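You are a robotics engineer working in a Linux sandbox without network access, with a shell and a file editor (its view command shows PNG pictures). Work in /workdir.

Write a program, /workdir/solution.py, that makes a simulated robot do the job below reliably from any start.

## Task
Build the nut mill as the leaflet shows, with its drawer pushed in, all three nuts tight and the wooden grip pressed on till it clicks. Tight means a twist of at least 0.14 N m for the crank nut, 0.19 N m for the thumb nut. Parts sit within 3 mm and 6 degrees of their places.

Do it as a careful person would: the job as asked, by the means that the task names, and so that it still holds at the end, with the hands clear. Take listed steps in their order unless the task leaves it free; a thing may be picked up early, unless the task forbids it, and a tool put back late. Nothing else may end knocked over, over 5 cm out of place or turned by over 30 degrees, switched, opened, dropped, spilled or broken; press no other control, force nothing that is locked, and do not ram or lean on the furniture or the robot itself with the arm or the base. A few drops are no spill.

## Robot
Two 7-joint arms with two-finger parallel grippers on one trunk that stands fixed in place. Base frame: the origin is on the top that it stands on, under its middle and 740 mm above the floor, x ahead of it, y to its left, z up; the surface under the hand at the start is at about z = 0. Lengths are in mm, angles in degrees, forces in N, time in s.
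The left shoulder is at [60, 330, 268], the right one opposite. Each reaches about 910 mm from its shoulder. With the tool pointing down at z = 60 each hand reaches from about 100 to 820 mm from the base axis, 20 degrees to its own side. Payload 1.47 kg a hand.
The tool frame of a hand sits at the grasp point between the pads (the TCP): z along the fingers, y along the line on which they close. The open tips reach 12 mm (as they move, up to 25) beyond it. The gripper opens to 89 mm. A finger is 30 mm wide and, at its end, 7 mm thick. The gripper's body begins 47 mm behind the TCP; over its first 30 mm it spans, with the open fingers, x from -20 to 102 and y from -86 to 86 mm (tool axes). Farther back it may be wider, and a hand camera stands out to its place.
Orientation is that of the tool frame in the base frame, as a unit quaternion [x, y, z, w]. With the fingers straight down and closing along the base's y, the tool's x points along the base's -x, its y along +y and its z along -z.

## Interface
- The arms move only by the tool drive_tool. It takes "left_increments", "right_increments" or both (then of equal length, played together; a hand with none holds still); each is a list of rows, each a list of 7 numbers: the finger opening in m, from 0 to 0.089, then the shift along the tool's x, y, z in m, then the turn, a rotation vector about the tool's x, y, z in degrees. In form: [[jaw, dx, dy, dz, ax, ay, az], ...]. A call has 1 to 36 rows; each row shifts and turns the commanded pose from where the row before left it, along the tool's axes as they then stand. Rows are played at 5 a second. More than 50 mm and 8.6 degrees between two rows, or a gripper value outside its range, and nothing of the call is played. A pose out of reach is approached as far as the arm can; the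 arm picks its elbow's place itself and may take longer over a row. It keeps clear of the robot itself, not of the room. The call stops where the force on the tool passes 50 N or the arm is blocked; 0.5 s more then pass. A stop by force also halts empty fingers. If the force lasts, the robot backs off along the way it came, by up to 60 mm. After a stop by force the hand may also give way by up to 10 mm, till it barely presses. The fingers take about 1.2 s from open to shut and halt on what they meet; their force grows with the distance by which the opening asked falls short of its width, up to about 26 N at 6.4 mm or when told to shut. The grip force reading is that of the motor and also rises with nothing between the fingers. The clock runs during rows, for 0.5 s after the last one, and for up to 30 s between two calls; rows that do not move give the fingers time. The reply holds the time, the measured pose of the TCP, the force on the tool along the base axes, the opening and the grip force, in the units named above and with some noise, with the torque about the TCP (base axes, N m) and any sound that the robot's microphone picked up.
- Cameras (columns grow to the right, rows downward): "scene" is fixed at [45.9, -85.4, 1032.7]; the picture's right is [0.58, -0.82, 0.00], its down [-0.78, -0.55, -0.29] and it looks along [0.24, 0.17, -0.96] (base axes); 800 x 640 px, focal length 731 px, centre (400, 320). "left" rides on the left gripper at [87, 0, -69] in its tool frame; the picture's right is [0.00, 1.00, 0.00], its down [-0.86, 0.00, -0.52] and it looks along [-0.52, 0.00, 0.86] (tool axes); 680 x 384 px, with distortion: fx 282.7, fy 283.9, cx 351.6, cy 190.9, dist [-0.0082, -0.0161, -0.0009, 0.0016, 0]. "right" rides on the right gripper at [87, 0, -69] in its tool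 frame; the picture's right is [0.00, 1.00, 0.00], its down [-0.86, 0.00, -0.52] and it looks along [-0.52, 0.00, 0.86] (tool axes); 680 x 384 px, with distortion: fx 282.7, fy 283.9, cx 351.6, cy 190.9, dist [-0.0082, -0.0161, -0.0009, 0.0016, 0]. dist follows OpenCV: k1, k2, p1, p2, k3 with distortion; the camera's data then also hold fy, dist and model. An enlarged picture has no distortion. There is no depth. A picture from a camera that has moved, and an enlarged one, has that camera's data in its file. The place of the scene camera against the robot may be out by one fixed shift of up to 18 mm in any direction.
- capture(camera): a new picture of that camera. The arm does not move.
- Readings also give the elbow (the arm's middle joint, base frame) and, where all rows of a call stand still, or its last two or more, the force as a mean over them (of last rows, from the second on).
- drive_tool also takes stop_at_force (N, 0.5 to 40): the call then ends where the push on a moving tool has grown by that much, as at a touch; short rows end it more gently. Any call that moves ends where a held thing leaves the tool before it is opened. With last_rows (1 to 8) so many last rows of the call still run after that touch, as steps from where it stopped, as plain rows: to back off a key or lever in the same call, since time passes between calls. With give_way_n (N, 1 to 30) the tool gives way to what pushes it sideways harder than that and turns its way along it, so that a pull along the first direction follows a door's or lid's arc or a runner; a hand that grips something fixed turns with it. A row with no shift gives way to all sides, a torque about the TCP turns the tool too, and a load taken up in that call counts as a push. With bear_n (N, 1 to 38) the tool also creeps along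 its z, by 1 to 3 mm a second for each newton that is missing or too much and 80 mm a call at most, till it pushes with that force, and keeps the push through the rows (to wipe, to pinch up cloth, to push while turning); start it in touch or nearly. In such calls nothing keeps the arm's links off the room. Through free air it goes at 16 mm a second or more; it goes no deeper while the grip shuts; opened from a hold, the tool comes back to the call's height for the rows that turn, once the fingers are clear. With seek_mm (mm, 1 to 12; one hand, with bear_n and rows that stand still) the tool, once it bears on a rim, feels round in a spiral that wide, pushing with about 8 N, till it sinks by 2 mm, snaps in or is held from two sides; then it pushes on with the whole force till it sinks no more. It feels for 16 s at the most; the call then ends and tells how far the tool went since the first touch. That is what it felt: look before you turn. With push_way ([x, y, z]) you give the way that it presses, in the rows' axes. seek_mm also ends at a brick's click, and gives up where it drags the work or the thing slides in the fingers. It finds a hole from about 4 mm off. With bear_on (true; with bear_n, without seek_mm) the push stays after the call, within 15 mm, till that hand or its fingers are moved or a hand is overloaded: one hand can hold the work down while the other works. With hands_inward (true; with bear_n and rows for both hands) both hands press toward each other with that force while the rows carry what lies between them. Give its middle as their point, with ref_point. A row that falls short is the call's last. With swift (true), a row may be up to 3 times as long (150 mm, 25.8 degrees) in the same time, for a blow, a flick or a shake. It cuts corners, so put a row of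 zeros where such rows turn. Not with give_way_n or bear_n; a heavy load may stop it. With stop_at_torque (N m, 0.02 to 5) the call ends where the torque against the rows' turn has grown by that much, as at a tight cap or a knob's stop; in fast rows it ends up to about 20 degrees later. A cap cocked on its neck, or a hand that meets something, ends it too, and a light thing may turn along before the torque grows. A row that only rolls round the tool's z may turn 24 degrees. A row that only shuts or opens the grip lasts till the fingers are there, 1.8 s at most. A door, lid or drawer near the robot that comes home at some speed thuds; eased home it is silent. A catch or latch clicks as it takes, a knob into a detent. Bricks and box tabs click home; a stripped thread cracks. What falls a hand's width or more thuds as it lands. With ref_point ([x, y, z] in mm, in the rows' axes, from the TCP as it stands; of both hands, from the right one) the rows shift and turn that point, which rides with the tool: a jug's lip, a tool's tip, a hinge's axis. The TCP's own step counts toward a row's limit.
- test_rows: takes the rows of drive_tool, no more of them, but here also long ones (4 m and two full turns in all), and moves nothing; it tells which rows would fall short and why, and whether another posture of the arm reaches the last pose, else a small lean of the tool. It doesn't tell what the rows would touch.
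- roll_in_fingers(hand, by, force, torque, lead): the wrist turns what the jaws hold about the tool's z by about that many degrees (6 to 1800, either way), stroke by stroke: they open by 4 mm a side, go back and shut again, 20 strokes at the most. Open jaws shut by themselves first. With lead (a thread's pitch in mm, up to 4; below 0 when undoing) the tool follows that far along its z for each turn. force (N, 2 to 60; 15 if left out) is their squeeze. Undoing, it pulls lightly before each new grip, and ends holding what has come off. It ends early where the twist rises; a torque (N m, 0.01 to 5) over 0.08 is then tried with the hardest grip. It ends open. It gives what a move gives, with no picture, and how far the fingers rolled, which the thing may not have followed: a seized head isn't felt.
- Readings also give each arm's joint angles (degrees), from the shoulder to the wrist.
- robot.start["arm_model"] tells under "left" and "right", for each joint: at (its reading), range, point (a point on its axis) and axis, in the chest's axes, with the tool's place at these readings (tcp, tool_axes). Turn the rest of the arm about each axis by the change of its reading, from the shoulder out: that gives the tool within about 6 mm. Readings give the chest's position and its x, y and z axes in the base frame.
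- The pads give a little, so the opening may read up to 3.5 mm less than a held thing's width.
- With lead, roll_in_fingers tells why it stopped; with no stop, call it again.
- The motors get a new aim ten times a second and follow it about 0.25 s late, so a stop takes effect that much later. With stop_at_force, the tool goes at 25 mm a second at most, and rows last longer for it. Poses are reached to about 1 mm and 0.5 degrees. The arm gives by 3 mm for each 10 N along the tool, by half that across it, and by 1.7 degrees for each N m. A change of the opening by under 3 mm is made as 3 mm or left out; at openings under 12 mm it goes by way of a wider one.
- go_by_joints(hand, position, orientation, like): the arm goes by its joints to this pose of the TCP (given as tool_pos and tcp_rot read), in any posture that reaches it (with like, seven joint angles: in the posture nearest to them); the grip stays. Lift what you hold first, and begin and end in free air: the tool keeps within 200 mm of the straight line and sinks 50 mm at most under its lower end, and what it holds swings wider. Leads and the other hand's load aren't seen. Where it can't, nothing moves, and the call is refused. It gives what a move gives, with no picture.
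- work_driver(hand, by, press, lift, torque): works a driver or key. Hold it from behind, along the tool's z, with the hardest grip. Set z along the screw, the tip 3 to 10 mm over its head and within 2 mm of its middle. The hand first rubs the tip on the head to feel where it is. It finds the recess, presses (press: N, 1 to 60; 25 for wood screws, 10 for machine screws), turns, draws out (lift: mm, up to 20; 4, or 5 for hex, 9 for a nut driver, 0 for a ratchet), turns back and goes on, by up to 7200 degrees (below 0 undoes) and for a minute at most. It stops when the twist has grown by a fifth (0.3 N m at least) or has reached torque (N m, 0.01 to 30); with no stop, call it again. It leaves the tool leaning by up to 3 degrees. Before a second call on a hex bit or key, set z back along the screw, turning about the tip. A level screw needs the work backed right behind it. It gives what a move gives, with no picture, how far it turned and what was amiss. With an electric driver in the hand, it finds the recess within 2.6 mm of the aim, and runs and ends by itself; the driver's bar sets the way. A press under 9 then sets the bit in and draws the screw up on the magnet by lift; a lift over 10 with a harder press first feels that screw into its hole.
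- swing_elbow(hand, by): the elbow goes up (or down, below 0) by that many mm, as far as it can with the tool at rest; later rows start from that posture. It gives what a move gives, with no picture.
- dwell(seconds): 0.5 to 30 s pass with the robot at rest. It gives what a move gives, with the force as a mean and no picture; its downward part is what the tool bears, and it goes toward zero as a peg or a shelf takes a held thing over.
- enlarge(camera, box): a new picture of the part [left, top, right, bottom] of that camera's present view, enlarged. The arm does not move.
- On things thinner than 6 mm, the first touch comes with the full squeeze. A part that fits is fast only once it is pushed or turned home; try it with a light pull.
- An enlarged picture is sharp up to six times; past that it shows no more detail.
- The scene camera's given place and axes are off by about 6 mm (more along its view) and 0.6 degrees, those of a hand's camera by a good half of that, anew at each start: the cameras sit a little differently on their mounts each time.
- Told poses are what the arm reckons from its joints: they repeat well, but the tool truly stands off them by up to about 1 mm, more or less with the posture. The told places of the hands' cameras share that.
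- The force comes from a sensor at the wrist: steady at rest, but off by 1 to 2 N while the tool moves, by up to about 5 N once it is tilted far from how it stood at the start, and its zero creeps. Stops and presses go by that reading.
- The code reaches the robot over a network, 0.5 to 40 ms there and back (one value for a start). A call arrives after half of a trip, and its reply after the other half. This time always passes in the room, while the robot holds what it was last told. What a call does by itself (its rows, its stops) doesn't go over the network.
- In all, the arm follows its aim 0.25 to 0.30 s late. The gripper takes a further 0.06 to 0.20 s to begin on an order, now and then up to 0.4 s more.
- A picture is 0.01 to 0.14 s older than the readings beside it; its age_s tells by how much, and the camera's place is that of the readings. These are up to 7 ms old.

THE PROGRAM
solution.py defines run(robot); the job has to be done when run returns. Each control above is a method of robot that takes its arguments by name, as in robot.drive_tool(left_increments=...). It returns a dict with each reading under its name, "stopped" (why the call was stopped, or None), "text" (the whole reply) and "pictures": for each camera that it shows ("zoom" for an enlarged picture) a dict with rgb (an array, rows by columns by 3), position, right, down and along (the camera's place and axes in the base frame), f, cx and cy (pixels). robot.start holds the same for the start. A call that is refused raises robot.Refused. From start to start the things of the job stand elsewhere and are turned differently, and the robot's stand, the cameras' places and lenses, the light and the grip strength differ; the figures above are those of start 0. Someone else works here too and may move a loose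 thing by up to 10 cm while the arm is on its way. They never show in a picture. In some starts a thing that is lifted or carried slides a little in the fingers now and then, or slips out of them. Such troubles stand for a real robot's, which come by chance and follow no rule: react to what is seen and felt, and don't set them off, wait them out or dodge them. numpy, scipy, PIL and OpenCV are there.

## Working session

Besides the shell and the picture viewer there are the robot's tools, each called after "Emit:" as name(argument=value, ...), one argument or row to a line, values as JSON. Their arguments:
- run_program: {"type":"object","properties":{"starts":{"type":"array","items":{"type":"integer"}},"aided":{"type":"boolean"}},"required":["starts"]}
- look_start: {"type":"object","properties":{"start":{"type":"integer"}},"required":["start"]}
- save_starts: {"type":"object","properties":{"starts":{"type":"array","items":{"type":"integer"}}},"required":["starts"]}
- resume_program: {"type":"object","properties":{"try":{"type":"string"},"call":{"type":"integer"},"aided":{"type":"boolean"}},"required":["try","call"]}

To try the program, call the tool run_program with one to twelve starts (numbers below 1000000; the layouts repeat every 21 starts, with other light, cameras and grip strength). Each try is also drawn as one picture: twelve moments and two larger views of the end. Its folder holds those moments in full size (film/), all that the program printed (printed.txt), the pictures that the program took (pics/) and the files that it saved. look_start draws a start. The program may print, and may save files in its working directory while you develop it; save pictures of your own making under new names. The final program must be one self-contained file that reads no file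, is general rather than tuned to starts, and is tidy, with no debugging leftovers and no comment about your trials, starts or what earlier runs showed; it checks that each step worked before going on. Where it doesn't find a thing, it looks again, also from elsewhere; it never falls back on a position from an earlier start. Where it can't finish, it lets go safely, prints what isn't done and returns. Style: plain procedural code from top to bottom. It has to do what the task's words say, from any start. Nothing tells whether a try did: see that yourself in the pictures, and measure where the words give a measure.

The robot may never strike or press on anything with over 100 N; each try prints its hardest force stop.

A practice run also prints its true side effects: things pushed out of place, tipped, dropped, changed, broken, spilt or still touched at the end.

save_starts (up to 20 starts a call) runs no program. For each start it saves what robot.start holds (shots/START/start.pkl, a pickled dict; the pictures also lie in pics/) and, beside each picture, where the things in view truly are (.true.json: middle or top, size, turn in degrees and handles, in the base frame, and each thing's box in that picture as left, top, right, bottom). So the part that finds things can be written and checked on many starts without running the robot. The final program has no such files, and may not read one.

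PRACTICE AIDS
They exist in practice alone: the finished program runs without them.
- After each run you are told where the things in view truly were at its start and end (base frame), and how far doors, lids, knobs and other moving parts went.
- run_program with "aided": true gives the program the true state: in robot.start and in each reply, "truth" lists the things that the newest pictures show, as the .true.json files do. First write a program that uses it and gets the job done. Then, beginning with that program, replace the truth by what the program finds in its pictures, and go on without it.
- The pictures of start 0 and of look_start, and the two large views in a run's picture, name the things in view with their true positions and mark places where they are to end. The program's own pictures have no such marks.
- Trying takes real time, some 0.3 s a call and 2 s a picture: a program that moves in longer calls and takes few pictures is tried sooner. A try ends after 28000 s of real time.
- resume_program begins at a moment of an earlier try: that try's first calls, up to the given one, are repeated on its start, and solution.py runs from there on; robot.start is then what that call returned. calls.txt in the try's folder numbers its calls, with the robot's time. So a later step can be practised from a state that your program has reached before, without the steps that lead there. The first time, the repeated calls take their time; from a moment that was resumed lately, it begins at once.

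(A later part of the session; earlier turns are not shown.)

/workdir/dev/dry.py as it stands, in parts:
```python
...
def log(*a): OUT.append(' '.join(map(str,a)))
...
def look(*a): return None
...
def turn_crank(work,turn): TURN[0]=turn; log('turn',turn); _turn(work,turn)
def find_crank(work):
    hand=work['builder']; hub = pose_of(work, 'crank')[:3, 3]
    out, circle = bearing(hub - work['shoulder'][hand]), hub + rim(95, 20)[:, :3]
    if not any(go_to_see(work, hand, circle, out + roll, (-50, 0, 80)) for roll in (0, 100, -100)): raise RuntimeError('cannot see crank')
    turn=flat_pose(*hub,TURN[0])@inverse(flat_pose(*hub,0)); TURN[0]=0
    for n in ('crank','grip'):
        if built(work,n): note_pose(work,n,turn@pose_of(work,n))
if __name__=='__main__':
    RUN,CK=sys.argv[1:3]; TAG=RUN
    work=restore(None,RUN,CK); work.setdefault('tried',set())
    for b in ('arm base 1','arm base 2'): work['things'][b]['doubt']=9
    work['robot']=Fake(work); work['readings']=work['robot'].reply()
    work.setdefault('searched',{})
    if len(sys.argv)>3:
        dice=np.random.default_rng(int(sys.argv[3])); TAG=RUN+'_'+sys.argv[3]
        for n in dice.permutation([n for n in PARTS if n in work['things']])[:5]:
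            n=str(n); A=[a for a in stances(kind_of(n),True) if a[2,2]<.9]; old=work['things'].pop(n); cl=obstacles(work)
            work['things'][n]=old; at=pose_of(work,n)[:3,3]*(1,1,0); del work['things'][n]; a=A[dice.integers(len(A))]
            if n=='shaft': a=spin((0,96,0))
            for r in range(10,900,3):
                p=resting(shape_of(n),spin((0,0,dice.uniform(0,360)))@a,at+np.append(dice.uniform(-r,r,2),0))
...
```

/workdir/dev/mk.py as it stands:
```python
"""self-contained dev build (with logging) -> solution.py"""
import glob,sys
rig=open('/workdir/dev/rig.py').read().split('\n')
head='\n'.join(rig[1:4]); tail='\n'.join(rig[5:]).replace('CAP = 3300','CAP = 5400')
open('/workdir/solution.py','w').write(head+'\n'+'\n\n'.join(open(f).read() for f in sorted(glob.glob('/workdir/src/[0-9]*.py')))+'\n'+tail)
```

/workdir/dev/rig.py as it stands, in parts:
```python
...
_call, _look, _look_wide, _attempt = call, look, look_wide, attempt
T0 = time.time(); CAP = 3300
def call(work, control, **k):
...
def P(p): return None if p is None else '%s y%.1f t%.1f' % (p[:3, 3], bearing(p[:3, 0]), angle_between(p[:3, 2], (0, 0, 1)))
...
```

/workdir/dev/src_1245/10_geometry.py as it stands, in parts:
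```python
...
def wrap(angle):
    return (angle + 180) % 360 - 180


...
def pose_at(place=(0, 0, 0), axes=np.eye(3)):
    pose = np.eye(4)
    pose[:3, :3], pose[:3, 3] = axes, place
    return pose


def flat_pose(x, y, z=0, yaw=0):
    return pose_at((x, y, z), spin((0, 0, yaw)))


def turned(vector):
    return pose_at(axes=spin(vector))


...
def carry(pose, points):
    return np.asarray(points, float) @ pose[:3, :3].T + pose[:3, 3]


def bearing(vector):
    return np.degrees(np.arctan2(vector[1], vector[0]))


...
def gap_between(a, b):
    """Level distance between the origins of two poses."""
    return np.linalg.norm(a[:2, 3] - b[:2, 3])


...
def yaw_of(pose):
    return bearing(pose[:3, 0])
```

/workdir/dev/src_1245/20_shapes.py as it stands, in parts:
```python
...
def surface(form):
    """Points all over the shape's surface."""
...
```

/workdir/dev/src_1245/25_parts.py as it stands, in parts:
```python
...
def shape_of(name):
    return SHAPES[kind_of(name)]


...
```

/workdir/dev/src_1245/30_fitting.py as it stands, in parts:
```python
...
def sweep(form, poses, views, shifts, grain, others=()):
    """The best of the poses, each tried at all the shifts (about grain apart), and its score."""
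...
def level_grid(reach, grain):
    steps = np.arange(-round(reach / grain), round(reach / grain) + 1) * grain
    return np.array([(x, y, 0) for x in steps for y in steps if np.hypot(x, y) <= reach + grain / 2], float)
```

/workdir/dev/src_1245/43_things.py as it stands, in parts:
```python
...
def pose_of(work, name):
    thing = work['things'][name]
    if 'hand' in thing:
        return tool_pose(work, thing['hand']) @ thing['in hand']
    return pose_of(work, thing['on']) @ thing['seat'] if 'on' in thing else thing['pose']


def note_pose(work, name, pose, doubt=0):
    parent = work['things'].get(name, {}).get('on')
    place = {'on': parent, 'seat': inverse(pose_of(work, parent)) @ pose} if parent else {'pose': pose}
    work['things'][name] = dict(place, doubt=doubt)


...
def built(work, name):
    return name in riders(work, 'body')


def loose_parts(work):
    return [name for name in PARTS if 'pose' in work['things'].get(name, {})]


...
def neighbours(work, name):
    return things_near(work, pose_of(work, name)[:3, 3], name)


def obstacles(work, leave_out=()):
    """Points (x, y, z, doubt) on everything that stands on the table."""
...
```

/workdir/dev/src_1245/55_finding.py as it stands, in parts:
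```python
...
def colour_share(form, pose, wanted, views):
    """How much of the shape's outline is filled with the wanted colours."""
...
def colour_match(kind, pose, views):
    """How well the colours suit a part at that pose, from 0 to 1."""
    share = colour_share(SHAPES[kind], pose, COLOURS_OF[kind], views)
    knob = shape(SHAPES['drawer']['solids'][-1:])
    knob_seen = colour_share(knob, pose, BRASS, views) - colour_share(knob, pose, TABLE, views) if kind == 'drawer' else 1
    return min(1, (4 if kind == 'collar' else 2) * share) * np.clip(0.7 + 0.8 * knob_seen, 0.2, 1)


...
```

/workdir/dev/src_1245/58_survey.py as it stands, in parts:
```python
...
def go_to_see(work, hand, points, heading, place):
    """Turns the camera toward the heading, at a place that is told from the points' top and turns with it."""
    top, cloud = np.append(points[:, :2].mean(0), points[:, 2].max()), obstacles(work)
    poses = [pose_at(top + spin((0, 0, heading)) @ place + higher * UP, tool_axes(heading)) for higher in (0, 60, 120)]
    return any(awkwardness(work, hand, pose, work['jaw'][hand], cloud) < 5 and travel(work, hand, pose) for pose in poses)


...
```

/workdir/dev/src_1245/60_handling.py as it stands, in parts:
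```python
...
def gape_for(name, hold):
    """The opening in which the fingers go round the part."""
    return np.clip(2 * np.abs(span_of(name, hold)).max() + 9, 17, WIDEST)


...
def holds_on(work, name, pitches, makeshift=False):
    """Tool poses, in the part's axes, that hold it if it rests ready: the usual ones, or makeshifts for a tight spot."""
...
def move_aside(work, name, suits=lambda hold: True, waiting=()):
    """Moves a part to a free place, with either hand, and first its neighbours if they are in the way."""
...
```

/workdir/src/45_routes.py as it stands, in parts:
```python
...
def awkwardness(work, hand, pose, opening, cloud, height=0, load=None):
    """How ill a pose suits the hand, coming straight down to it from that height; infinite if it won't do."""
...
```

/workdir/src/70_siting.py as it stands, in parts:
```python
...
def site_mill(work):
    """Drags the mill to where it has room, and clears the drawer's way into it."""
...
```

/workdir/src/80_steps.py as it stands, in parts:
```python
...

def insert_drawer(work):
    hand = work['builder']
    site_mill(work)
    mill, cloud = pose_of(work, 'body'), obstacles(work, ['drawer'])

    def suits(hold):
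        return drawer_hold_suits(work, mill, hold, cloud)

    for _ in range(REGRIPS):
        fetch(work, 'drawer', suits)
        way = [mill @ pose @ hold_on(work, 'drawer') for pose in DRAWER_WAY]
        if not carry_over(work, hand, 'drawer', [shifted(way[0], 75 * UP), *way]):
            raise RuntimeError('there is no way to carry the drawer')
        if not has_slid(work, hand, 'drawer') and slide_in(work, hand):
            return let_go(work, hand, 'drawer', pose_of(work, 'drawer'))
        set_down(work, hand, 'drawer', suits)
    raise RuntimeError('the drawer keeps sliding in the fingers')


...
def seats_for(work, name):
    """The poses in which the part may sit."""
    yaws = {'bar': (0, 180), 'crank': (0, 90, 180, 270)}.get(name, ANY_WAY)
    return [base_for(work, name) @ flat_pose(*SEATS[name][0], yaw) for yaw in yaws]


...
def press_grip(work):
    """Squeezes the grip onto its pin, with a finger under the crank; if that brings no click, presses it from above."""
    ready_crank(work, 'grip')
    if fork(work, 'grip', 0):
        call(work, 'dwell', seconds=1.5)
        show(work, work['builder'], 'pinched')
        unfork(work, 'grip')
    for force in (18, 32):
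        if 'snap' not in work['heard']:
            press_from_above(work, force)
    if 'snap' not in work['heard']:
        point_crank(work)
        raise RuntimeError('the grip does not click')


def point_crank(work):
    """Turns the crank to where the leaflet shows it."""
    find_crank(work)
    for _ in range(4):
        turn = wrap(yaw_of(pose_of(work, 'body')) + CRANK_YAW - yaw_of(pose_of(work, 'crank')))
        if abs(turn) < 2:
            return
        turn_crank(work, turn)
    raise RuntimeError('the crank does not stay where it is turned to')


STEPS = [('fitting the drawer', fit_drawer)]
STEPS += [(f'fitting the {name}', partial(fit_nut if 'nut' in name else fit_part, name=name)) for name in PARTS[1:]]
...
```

View /workdir/dev/m.png

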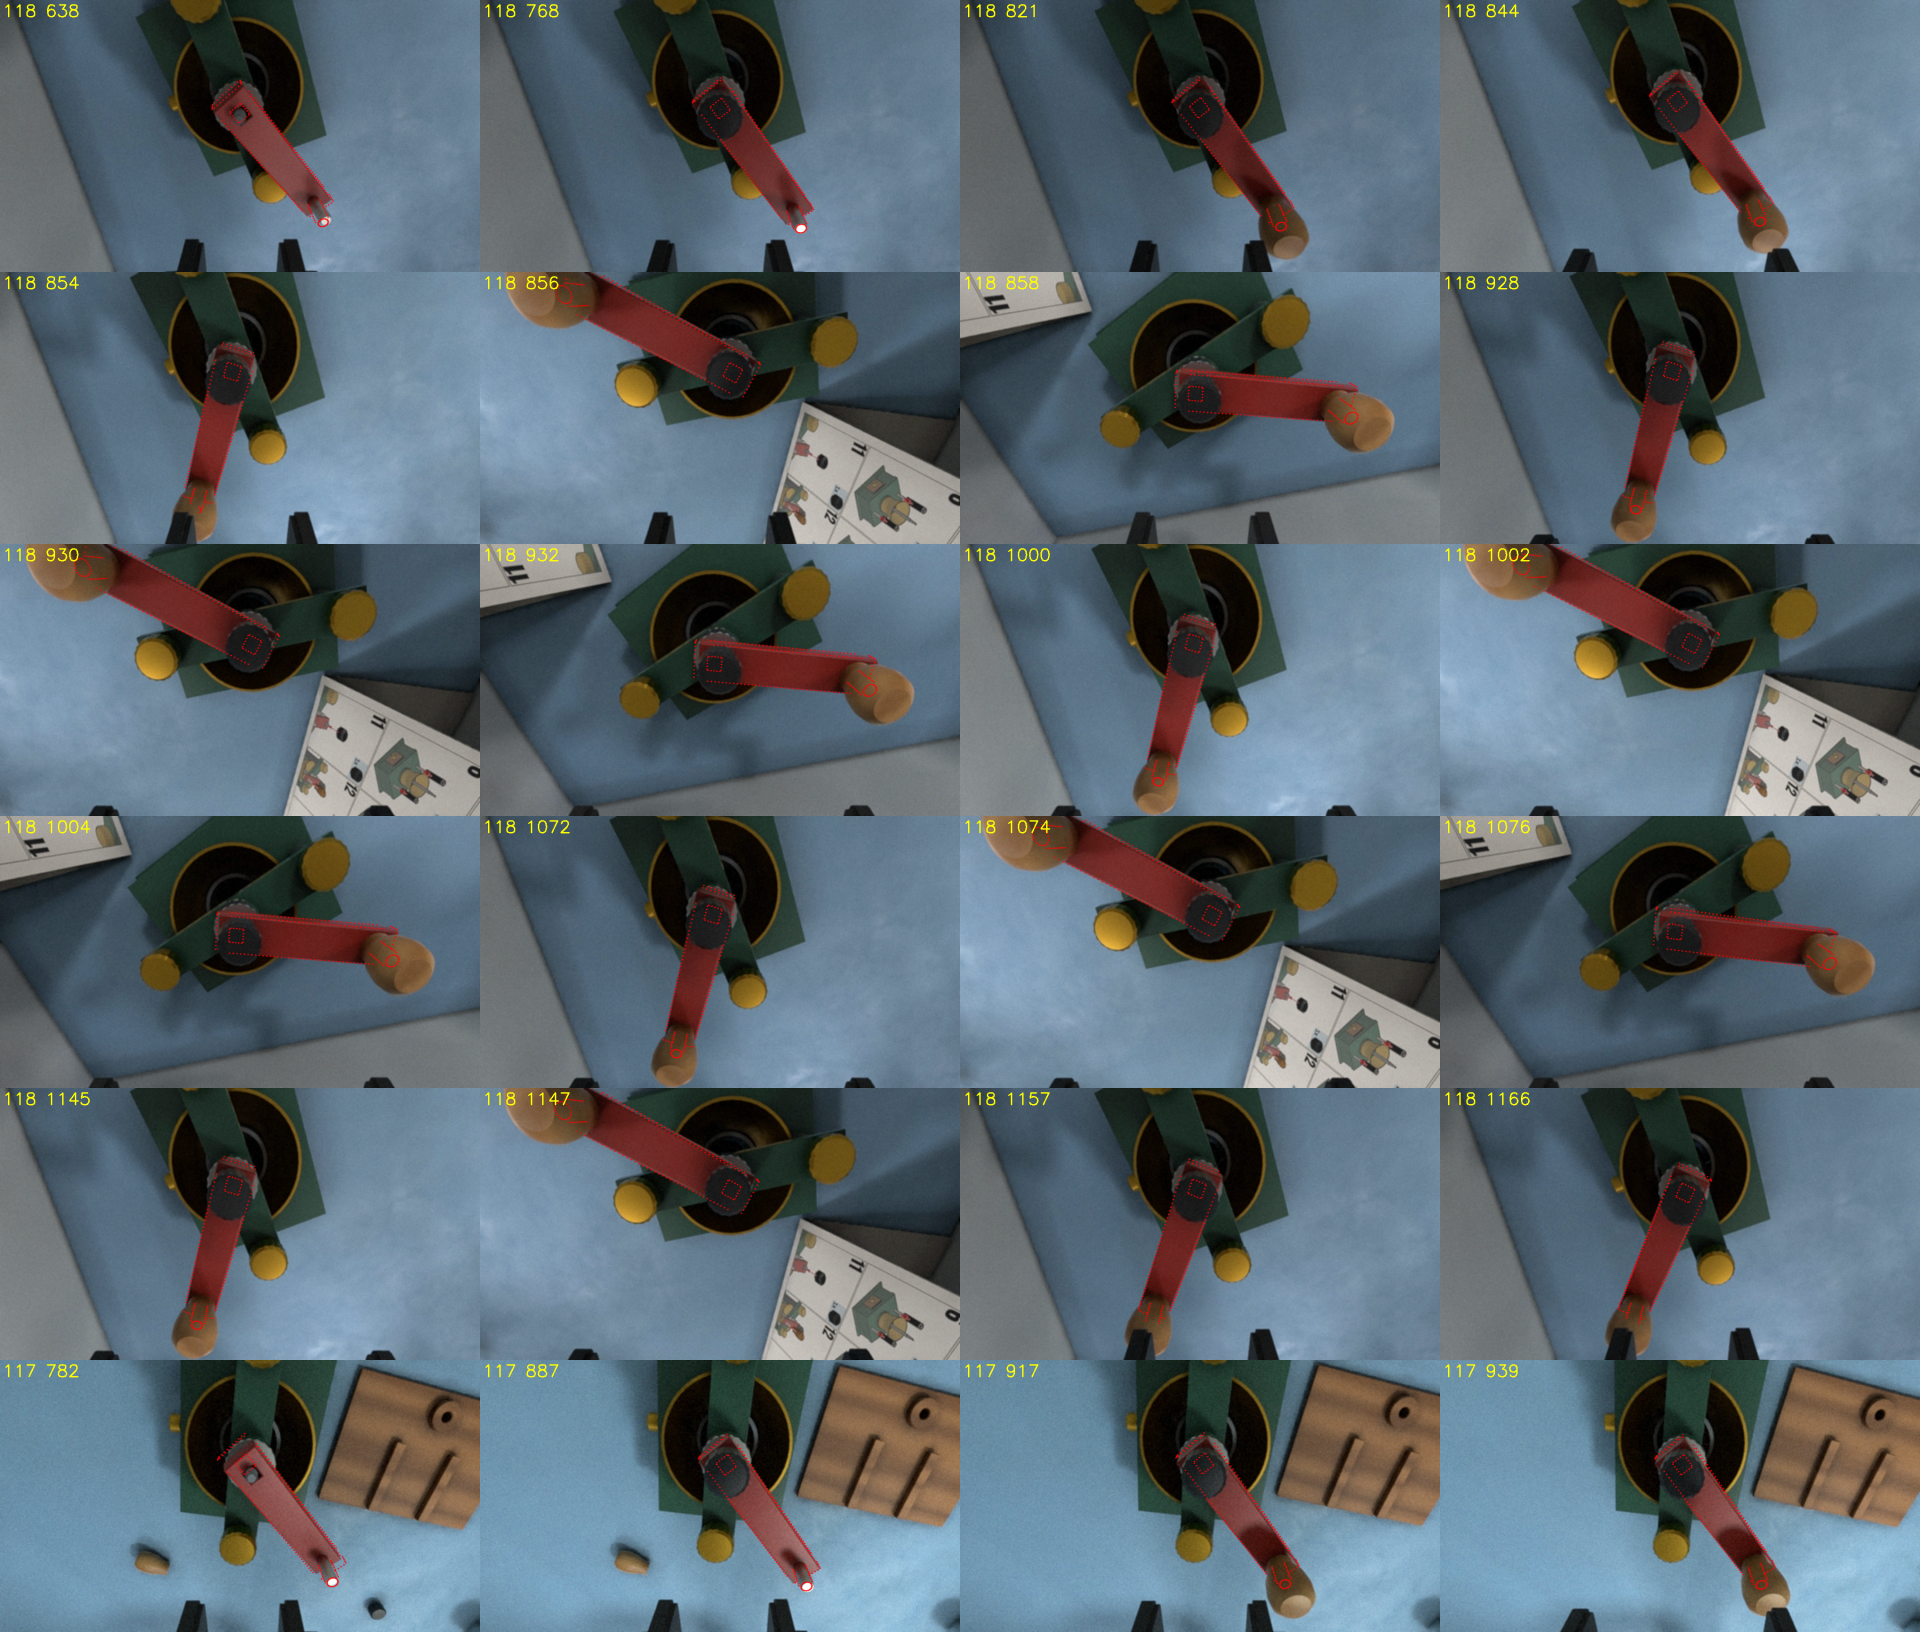

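```bash
cd /workdir && cp -r src dev/src_1405 && cat > /tmp/e1.py <<'EOF'
import sys; sys.path.insert(0,'/workdir/dev'); from ed import *
fn('find_crank', '''def find_crank(work):
    """Looks which way the crank points."""
    hand, form, others = work['builder'], SHAPES['crank'], neighbours(work, 'crank')
    hub = np.append(pose_of(work, 'shaft')[:2, 3], SEATS['crank'][0][2] - 1)
    out, circle = bearing(hub - work['shoulder'][hand]), hub + rim(95, 20)[:, :3]
    for roll in (0, 100, -100):
        if go_to_see(work, hand, circle, out + roll, (-50, 0, 80)):
            views = [look(work, hand, circle)]
            rough = max(range(0, 360, 4), key=lambda yaw: colour_share(form, flat_pose(*hub, yaw), RED, views))
            poses = [flat_pose(*hub, rough + yaw) @ turned((0, sag, 0)) for yaw in range(-10, 11, 2) for sag in (0, 6)]
            pose = sweep(form, poses, views, level_grid(2, 1), 1, others)[0]
            pose, match = fit(form, pose, views, np.array([0.5, 0.5, 0.5, 1, 1, 2]), others=others)
            log('   crank', P(pose), 'off', pose[:3, 3] - hub, '%.2f' % match)
            if match * colour_match('crank', pose, views) > 0.16:
                note_pose(work, 'crank', flat_pose(*hub, bearing(carry(pose, (CRANK_THROW, 0, 0)) - hub)))
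                if built(work, 'grip'):
                    note_pose(work, 'grip', seats_for(work, 'grip')[0])
                return
    raise RuntimeError('the crank is not to be seen')
''')
sub('''        find_crank(work)
        note_pose(work, 'crank', flat_pose(*pose_of(work, 'crank')[:2, 3], 158, yaw_of(pose_of(work, 'crank'))))
''', '''        find_crank(work)
''')
fn('point_crank', '''def point_crank(work):
    """Turns the crank to where the leaflet shows it."""
    def miss():
        return wrap(yaw_of(pose_of(work, 'body')) + CRANK_YAW - yaw_of(pose_of(work, 'crank')))

    find_crank(work)
    for _ in range(5):
        if abs(miss()) > 2:
            turn_crank(work, miss())
    if abs(miss()) > 3:
        raise RuntimeError('the crank does not stay where it is turned to')
''')
sub('''def insert_drawer(work):
    hand = work['builder']
    site_mill(work)
''', '''def clear_round_mill(work):
    """Moves aside the parts that would be hard to get at once the mill has grown beside them."""
    mill, cloud = pose_of(work, 'body'), obstacles(work, loose_parts(work))
    for name in PARTS[1:]:
        if name in loose_parts(work) and gap_between(pose_of(work, name), mill) < 190:
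            pose, holds = pose_of(work, name), holds_on(work, name, PITCHES)
            if not any(awkwardness(work, work['builder'], pose @ hold, gape_for(name, hold), cloud, 40) < 4 for hold in holds):
                log('   hemmed in', name)
                move_aside(work, name)
        skin = carry(mill @ pose_at(SEATS[name][0]), surface(shape_of(name)))
        cloud = np.vstack([cloud, np.c_[skin, np.zeros(len(skin))]])


def insert_drawer(work):
    hand = work['builder']
    site_mill(work)
    clear_round_mill(work)
''')
EOF
python /tmp/e1.py && python dev/lint.py && cat src/10_geometry.py | grep -A4 "def gap_between" && cat dev/dry.py
```

```text
unused [] dups set() lines 2811
def gap_between(a, b):
    """Level distance between the origins of two poses."""
    return np.linalg.norm(a[:2, 3] - b[:2, 3])


"""dry.py run tag [seed] : runs the planning with a fake robot and perfect sight"""
exec(open('/workdir/dev/rig.py').read())
OUT=[]
def log(*a): OUT.append(' '.join(map(str,a)))
def checkpoint(work,tag):
    if tag.startswith('mishap'):
        d = {k: v for k, v in work.items() if k != 'robot'}
        pics = {h: dict(p, rgb=p['rgb'].shape) for h, p in work['robot'].start['pictures'].items()}
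        os.makedirs('/workdir/runs/dry/state',exist_ok=True); pickle.dump((d,pics),open('/workdir/runs/dry/state/%s.pkl'%TAG,'wb'))
class Fake:
    class Refused(Exception): pass
    def __init__(s,work):
        s.w=work; s.start=work['robot'].start; s.j={h:joints_of(work,h) for h in HANDS}; s.o={h:opening_of(work,h) for h in HANDS}; s.t=0; s.n=0
    def reply(s,text='',stopped=None):
        r=dict(text=text,stopped=stopped,time=s.t)
        for h in HANDS:
            p=arm_at(s.w,h,[s.j[h]])[0][0]
            r.update({h+'_tool_pos':p[:3,3],h+'_tcp_rot':Rotation.from_matrix(p[:3,:3]).as_quat(),h+'_opening':s.o[h],h+'_joint angles':s.j[h],h+'_wrist_force':0,h+'_elbow':arm_at(s.w,h,[s.j[h]])[1][0][0,:3]})
        return r
    def play(s,h,rows):
        p=arm_at(s.w,h,[s.j[h]])[0][0]; ps=[]
        for r in rows: p=p@pose_at(np.array(r[1:4])*1000,spin(r[4:])); ps.append(p)
        js=followed(s.w,h,s.j[h],ps+ps[-1:]); lo,hi=s.w['ranges'][h].T
        return js,((js>=lo-1)&(js<=hi+1)).all() and np.abs(arm_at(s.w,h,js[-1:])[0][0]-p).max()<1
    def drive_tool(s,**k):
        h='left' if 'left_increments' in k else 'right'; rows=k[h+'_increments']; js,ok=s.play(h,rows)
        for r in rows: assert np.linalg.norm(r[1:4])<=.05 and np.linalg.norm(r[4:])<=8.6 and 0<=r[0]<=.089
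        if not ok: log('!! limit',h,js[0],js[-1])
        s.j[h]=js[-1]; s.t+=.5+.2*len(rows); n=held_by(s.w,h); jaw=rows[-1][0]*1000
        s.o[h]=max(jaw,min(gape_for(n,hold_on(s.w,n))-9,85)) if n else jaw
        return s.reply()
    def dwell(s,seconds): return s.reply('heard: snap')
    def test_rows(s,**k):
        h='left' if 'left_increments' in k else 'right'
        return dict(text='every row is in reach' if s.play(h,k[h+'_increments'])[1] else 'short')
    def go_by_joints(s,hand,position,like,orientation):
        s.t+=.5+np.abs(np.array(like)-s.j[hand]).max()/45; s.j[hand]=np.array(like); return s.reply()
    def roll_in_fingers(s,hand,by,lead,torque):
        s.drive_tool(**{hand+'_increments':[[.038,0,0,lead/2400/20,0,0,by/20]]*20}); s.n+=1
        g=wall_gaps(s.w,hand,s.j[hand],[])[0]
        if g<8: log('!! roll near wall',g)
        return s.reply(stopped='rose to the torque' if s.n%2==0 else None)
def measure(work,hand,name,*a): note_pose(work,name,pose_of(work,name)); return True
def note_held(*a): pass
def has_slid(*a): return False
def aim(*a): pass
def seen_seated(work,hand,name,seat): return seat
def survey(work): pass
def examine(work,name,rough):
    f=shape_of(name); m=middle_of(f,rough); views_of(work,m+level_grid(50,25)); e=settling(name)[2][np.argmax(WAYS_UP[:,2]@rough[2,:3])]
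    log('   examine',name,P(rough),e)
    return 1,resting(f,rough[:3,:3] if e else spin((0,0,yaw_of(rough))),m*(1,1,0))
def look(*a): return None
_turn=turn_crank; TURN=[0]
def turn_crank(work,turn): TURN[0]=turn; log('turn',turn); _turn(work,turn)
def find_crank(work):
    hand=work['builder']; hub = pose_of(work, 'crank')[:3, 3]
    out, circle = bearing(hub - work['shoulder'][hand]), hub + rim(95, 20)[:, :3]
    if not any(go_to_see(work, hand, circle, out + roll, (-50, 0, 80)) for roll in (0, 100, -100)): raise RuntimeError('cannot see crank')
    turn=flat_pose(*hub,TURN[0])@inverse(flat_pose(*hub,0)); TURN[0]=0
    for n in ('crank','grip'):
        if built(work,n): note_pose(work,n,turn@pose_of(work,n))
if __name__=='__main__':
    RUN,CK=sys.argv[1:3]; TAG=RUN
    work=restore(None,RUN,CK); work.setdefault('tried',set())
    for b in ('arm base 1','arm base 2'): work['things'][b]['doubt']=9
    work['robot']=Fake(work); work['readings']=work['robot'].reply()
    work.setdefault('searched',{})
    if len(sys.argv)>3:
        dice=np.random.default_rng(int(sys.argv[3])); TAG=RUN+'_'+sys.argv[3]
        for n in dice.permutation([n for n in PARTS if n in work['things']])[:5]:
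            n=str(n); A=[a for a in stances(kind_of(n),True) if a[2,2]<.9]; old=work['things'].pop(n); cl=obstacles(work)
            work['things'][n]=old; at=pose_of(work,n)[:3,3]*(1,1,0); del work['things'][n]; a=A[dice.integers(len(A))]
            if n=='shaft': a=spin((0,96,0))
            for r in range(10,900,3):
                p=resting(shape_of(n),spin((0,0,dice.uniform(0,360)))@a,at+np.append(dice.uniform(-r,r,2),0))
                if room_round(shape_of(n),p,cl)>3 and wall_room(work,*extent(shape_of(n),p))>5 and p[0,3]>60: break
            note_pose(work,n,p,1); log('FALLEN',n,P(p))
    done=next(i for i,n in enumerate([*PARTS,None]) if n is None or not built(work,n))
    miss=[n for n in PARTS if n not in work['things']]
    attempt(work,make_safe); tries=0; slow=[]
    while done<len(STEPS) and tries<2:
        t=time.process_time(); ok=attempt(work,STEPS[done][1]); t=time.process_time()-t
        if t>15: slow.append('%s %.0f'%(STEPS[done][0][12:],t))
        if ok: done+=1; tries=0
        else: tries+=1; attempt(work,make_safe)
    for h in HANDS: attempt(work,park,h)
    os.makedirs('/workdir/dev/dry',exist_ok=True); open('/workdir/dev/dry/%s.txt'%TAG,'w').write('\n'.join(OUT)+'\n')
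    print(RUN,'OK' if done==len(STEPS) else 'FAILED '+STEPS[done][0],'missing',miss,'sim %.0f cpu %.0f'%(work['robot'].t,time.process_time()),'moved',[l.split()[3] for l in OUT if 'set down' in l and l[0]=='#'],'drags',sum('dragged' in l for l in OUT),'noroute',sum('no route' in l for l in OUT),'slow',slow,[l[:90] for l in OUT if l.startswith(('!!','   WALL'))][:3])
```

```bash
cd /workdir && ls runs/*/state/fresh.pkl | cut -d/ -f2 | xargs -P2 -I{} timeout 280 python dev/dry.py {} fresh 2>&1 | cut -c1-260; grep -l "hemmed" dev/dry/0*.txt | xargs grep -H hemmed
```

```text
038_start25 OK missing [] sim 528 cpu 26 moved ['thumb', 'ring', 'bush'] drags 4 noroute 0 slow [] []
038_start22 OK missing [] sim 524 cpu 29 moved ['bush', 'collar', 'thumb', 'crank'] drags 0 noroute 3 slow [] []
038_start26 OK missing [] sim 560 cpu 25 moved ['ring', 'spacer', 'hopper', 'grip'] drags 3 noroute 0 slow [] []
038_start27 OK missing [] sim 526 cpu 26 moved ['ring', 'spacer', 'crank', 'bush', 'bar', 'thumb'] drags 0 noroute 0 slow [] []
038_start29 OK missing [] sim 407 cpu 16 moved [] drags 0 noroute 2 slow [] []
038_start28 OK missing [] sim 524 cpu 24 moved ['bar', 'crank'] drags 3 noroute 0 slow [] []
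039_start33 OK missing [] sim 430 cpu 20 moved ['spacer', 'collar'] drags 0 noroute 16 slow [] []
039_start34 OK missing [] sim 471 cpu 22 moved ['crank'] drags 3 noroute 3 slow [] ['   WALL guard [ 58.2  49.1  38.8  28.4  18.8  10.5   3.5  -2.4  -7.5 -11.9 -11.7]']
039_start40 OK missing [] sim 517 cpu 26 moved ['drawer', 'crank', 'grip'] drags 2 noroute 3 slow [] []
039_start39 OK missing [] sim 496 cpu 33 moved ['thumb', 'thumb', 'collar'] drags 0 noroute 0 slow [] []
At 363 s: the crank nut is not to be seen.
At 378 s: the crank nut is not to be seen.
044_start101 FAILED fitting the crank nut missing ['crank nut'] sim 379 cpu 16 moved ['crank', 'grip'] drags 0 noroute 2 slow [] []
044_start84 OK missing [] sim 505 cpu 23 moved ['crank', 'grip'] drags 1 noroute 3 slow [] []
044_start100 OK missing [] sim 569 cpu 47 moved ['drawer', 'thumb', 'thumb', 'bush', 'collar', 'crank'] drags 1 noroute 0 slow ['thumb nut 2 17'] []
044_start87 OK missing [] sim 487 cpu 20 moved ['spacer', 'bush'] drags 3 noroute 2 slow [] []
044_start86 OK missing [] sim 449 cpu 30 moved ['grip', 'collar', 'crank'] drags 0 noroute 1 slow [] []
At 242 s: the thumb nut 2 is not to be seen.
At 246 s: the thumb nut 2 is not to be seen.
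044_start93 FAILED fitting the thumb nut 2 missing ['thumb nut 2'] sim 251 cpu 11 moved ['spacer', 'ring', 'crank'] drags 0 noroute 1 slow [] []
044_start94 OK missing [] sim 506 cpu 24 moved ['spacer', 'collar', 'crank', 'drawer', 'thumb', 'thumb'] drags 0 noroute 0 slow [] []
At 504 s: the grip does not click.
044_start95 OK missing [] sim 549 cpu 28 moved ['bush', 'ring', 'thumb', 'thumb', 'collar', 'crank'] drags 0 noroute 4 slow [] ['   WALL guard [20.1 18.2 16.5 14.8 13.2 11.7 10.2  8.8  7.5  6.2  5.   3.8  2.7  1.7  0.7 ']
044_start98 OK missing [] sim 537 cpu 25 moved ['hopper', 'thumb', 'crank', 'grip'] drags 2 noroute 0 slow [] []
At 63 s: there is no way to carry the drawer.
044_start99 OK missing [] sim 487 cpu 20 moved ['crank', 'drawer', 'grip'] drags 1 noroute 0 slow [] []
dev/dry/038_start22.txt:   hemmed in thumb nut 2
dev/dry/038_start27.txt:   hemmed in bush
```

```bash
cd /workdir && grep -n -B14 -A14 "MISHAP" dev/dry/044_start95.txt | cut -c1-170; echo; grep -n -B10 -A10 "MISHAP" dev/dry/044_start99.txt | cut -c1-170; grep -c . /dev/null; grep -B3 -A3 WALL dev/dry/039_start34.txt | cut -c1-170
```

```text
76-#515 rolled [ 45.3  -6.7  -7.8 128.5  -1.1  58.2 -71.4] t427 [399.3  72.4 203.4] h-109 F 0 op 38.0 cpu24
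77-#517 rolled [ 45.2  -6.7  -7.8 128.5  -1.1  58.1 -71.4] t436 [399.3  72.4 202.9] h-109 F 0 op 38.0 cpu24
78-STEP grip 524 MB 106
79-#532 gripped grip t455 [ 284.  -218.1   28.7] h-114 F 0 op 25.810430726604253 cpu24
80-   test_rows: short
81-   peek [ 5.9  0.  -0.8]
82-#546 down grip short -2.0 t469 [334.8  37.  195.2] h-64 F 0 op 25.810430726604253 cpu25
83-STEP press_grip 548 MB 106
84-   no route left [293.7 -18.1 181.5] y-49.4 t90.0
85-   no route left [293.7 -18.1 181.5] y130.6 t90.0
86-#554 pressed -0.0 t481 [341.5  22.9 201. ] h-45 F 0 op 0.0 cpu25
87-#558 pressed -0.0 t490 [341.5  22.9 187. ] h-45 F 0 op 0.0 cpu26
88-turn -15.000000000000057
89-#567 turned -15 t500 [330.7  39.5 214.7] h-45 F 0 op 0.0 cpu26
90:MISHAP the grip does not click
91-STEP make_safe 570 MB 106
92-STEP press_grip 570 MB 106
93-turn -80
94-#576 turned -80 t514 [355.  134.2 214.7] h-30 F 0 op 0.0 cpu27
95-#588 fork short -0.0 t527 [350.5 146.3 181.5] h21 F 0 op 66.0 cpu27
96-   #590 dwell: heard: snap
97-#590 pinched t528 [350.5 146.3 181.5] h21 F 0 op 0.0 cpu27
98-   no route left [320. 560. 300.] y40.0 t180.0
99-STEP point_crank 594 MB 106
100-turn 79.99999999999994
101-#601 turned 80 t544 [330.7  39.5 214.7] h-30 F 0 op 0.0 cpu28
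102-STEP park 604 MB 106
103-   no route left [320. 560. 300.] y40.0 t180.0
104-STEP park 605 MB 106

2-STEP fit_drawer 209 MB 85
3-   plan [2, 4] to [361.  472.2  -0. ] y-109.9 t0.0 blockers []
4-#216 dragged -0.0 t16 [336.2 533.4 104.9] h-30 F 0 op 0.0 cpu1
5-   plan [] to [337.7 475.4  -0. ] y-88.5 t0.0 blockers ['crank']
6-#226 gripped crank t32 [187.  426.7  30.1] h-151 F 0 op 20.000000000000185 cpu1
7-#234 set down crank short -4.0 [263.3 172.4   0. ] y-95.0 t0.0 t44 [260.9 145.5  26. ] h-95 F 0 op 20.000000000000185 cpu2
8-   plan [] to [337.7 475.4  -0. ] y-88.5 t0.0 blockers []
9-#245 gripped drawer t57 [254.  643.1  36.3] h92 F 0 op 54.60000000000004 cpu2
10-   test_rows: short
11-   test_rows: short
12:MISHAP there is no way to carry the drawer
13-STEP make_safe 253 MB 98
14-#258 set down drawer short -4.0 [190. 620.   0.] y-35.0 t0.0 t72 [179.4 604.8  32.3] h55 F 0 op 54.60000000000004 cpu3
15-STEP fit_drawer 260 MB 98
16-   plan [] to [337.7 475.4  -0. ] y-88.5 t0.0 blockers []
17-#265 gripped drawer t79 [179.4 604.8  36.3] h55 F 0 op 54.60000000000003 cpu3
18-   peek [-0. -0. -6.]
19-#274 drawer short 0.0 t92 [260.2 473.5  48.8] h1 F 0 op 54.60000000000003 cpu3
20-#281 pushed [ -0. -86.  46.] y90.0 t180.0 t102 [251.7 473.2  46. ] h1 F 0 op 0.0 cpu3
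21-   drawer at [  0.  -19.5  10. ] y0.0 t0.0
22-STEP ring 284 MB 98
0
   peek [-0. -0. -6.]
#134 drawer short -0.0 t75 [449.  384.1  48.8] h-68 F 0 op 54.60000000000007 cpu3
#141 pushed [  0. -86.  46.] y90.0 t180.0 t85 [445.8 392.   46. ] h-68 F 0 op 0.0 cpu3
   WALL guard [ 58.2  49.1  38.8  28.4  18.8  10.5   3.5  -2.4  -7.5 -11.9 -11.7]
   drawer at [  0.  -19.5  10. ] y0.0 t0.0
STEP ring 144 MB 96
#153 gripped ring t98 [394.6  -0.5  33.7] h-60 F 0 op 47.97075969691661 cpu3
```

```bash
cd /workdir && sed -i 's/CAP = 3300/CAP = 4200/' dev/rig.py && python dev/mk.py && wc solution.py
```

```text
  2906  18760 145607 solution.py
```

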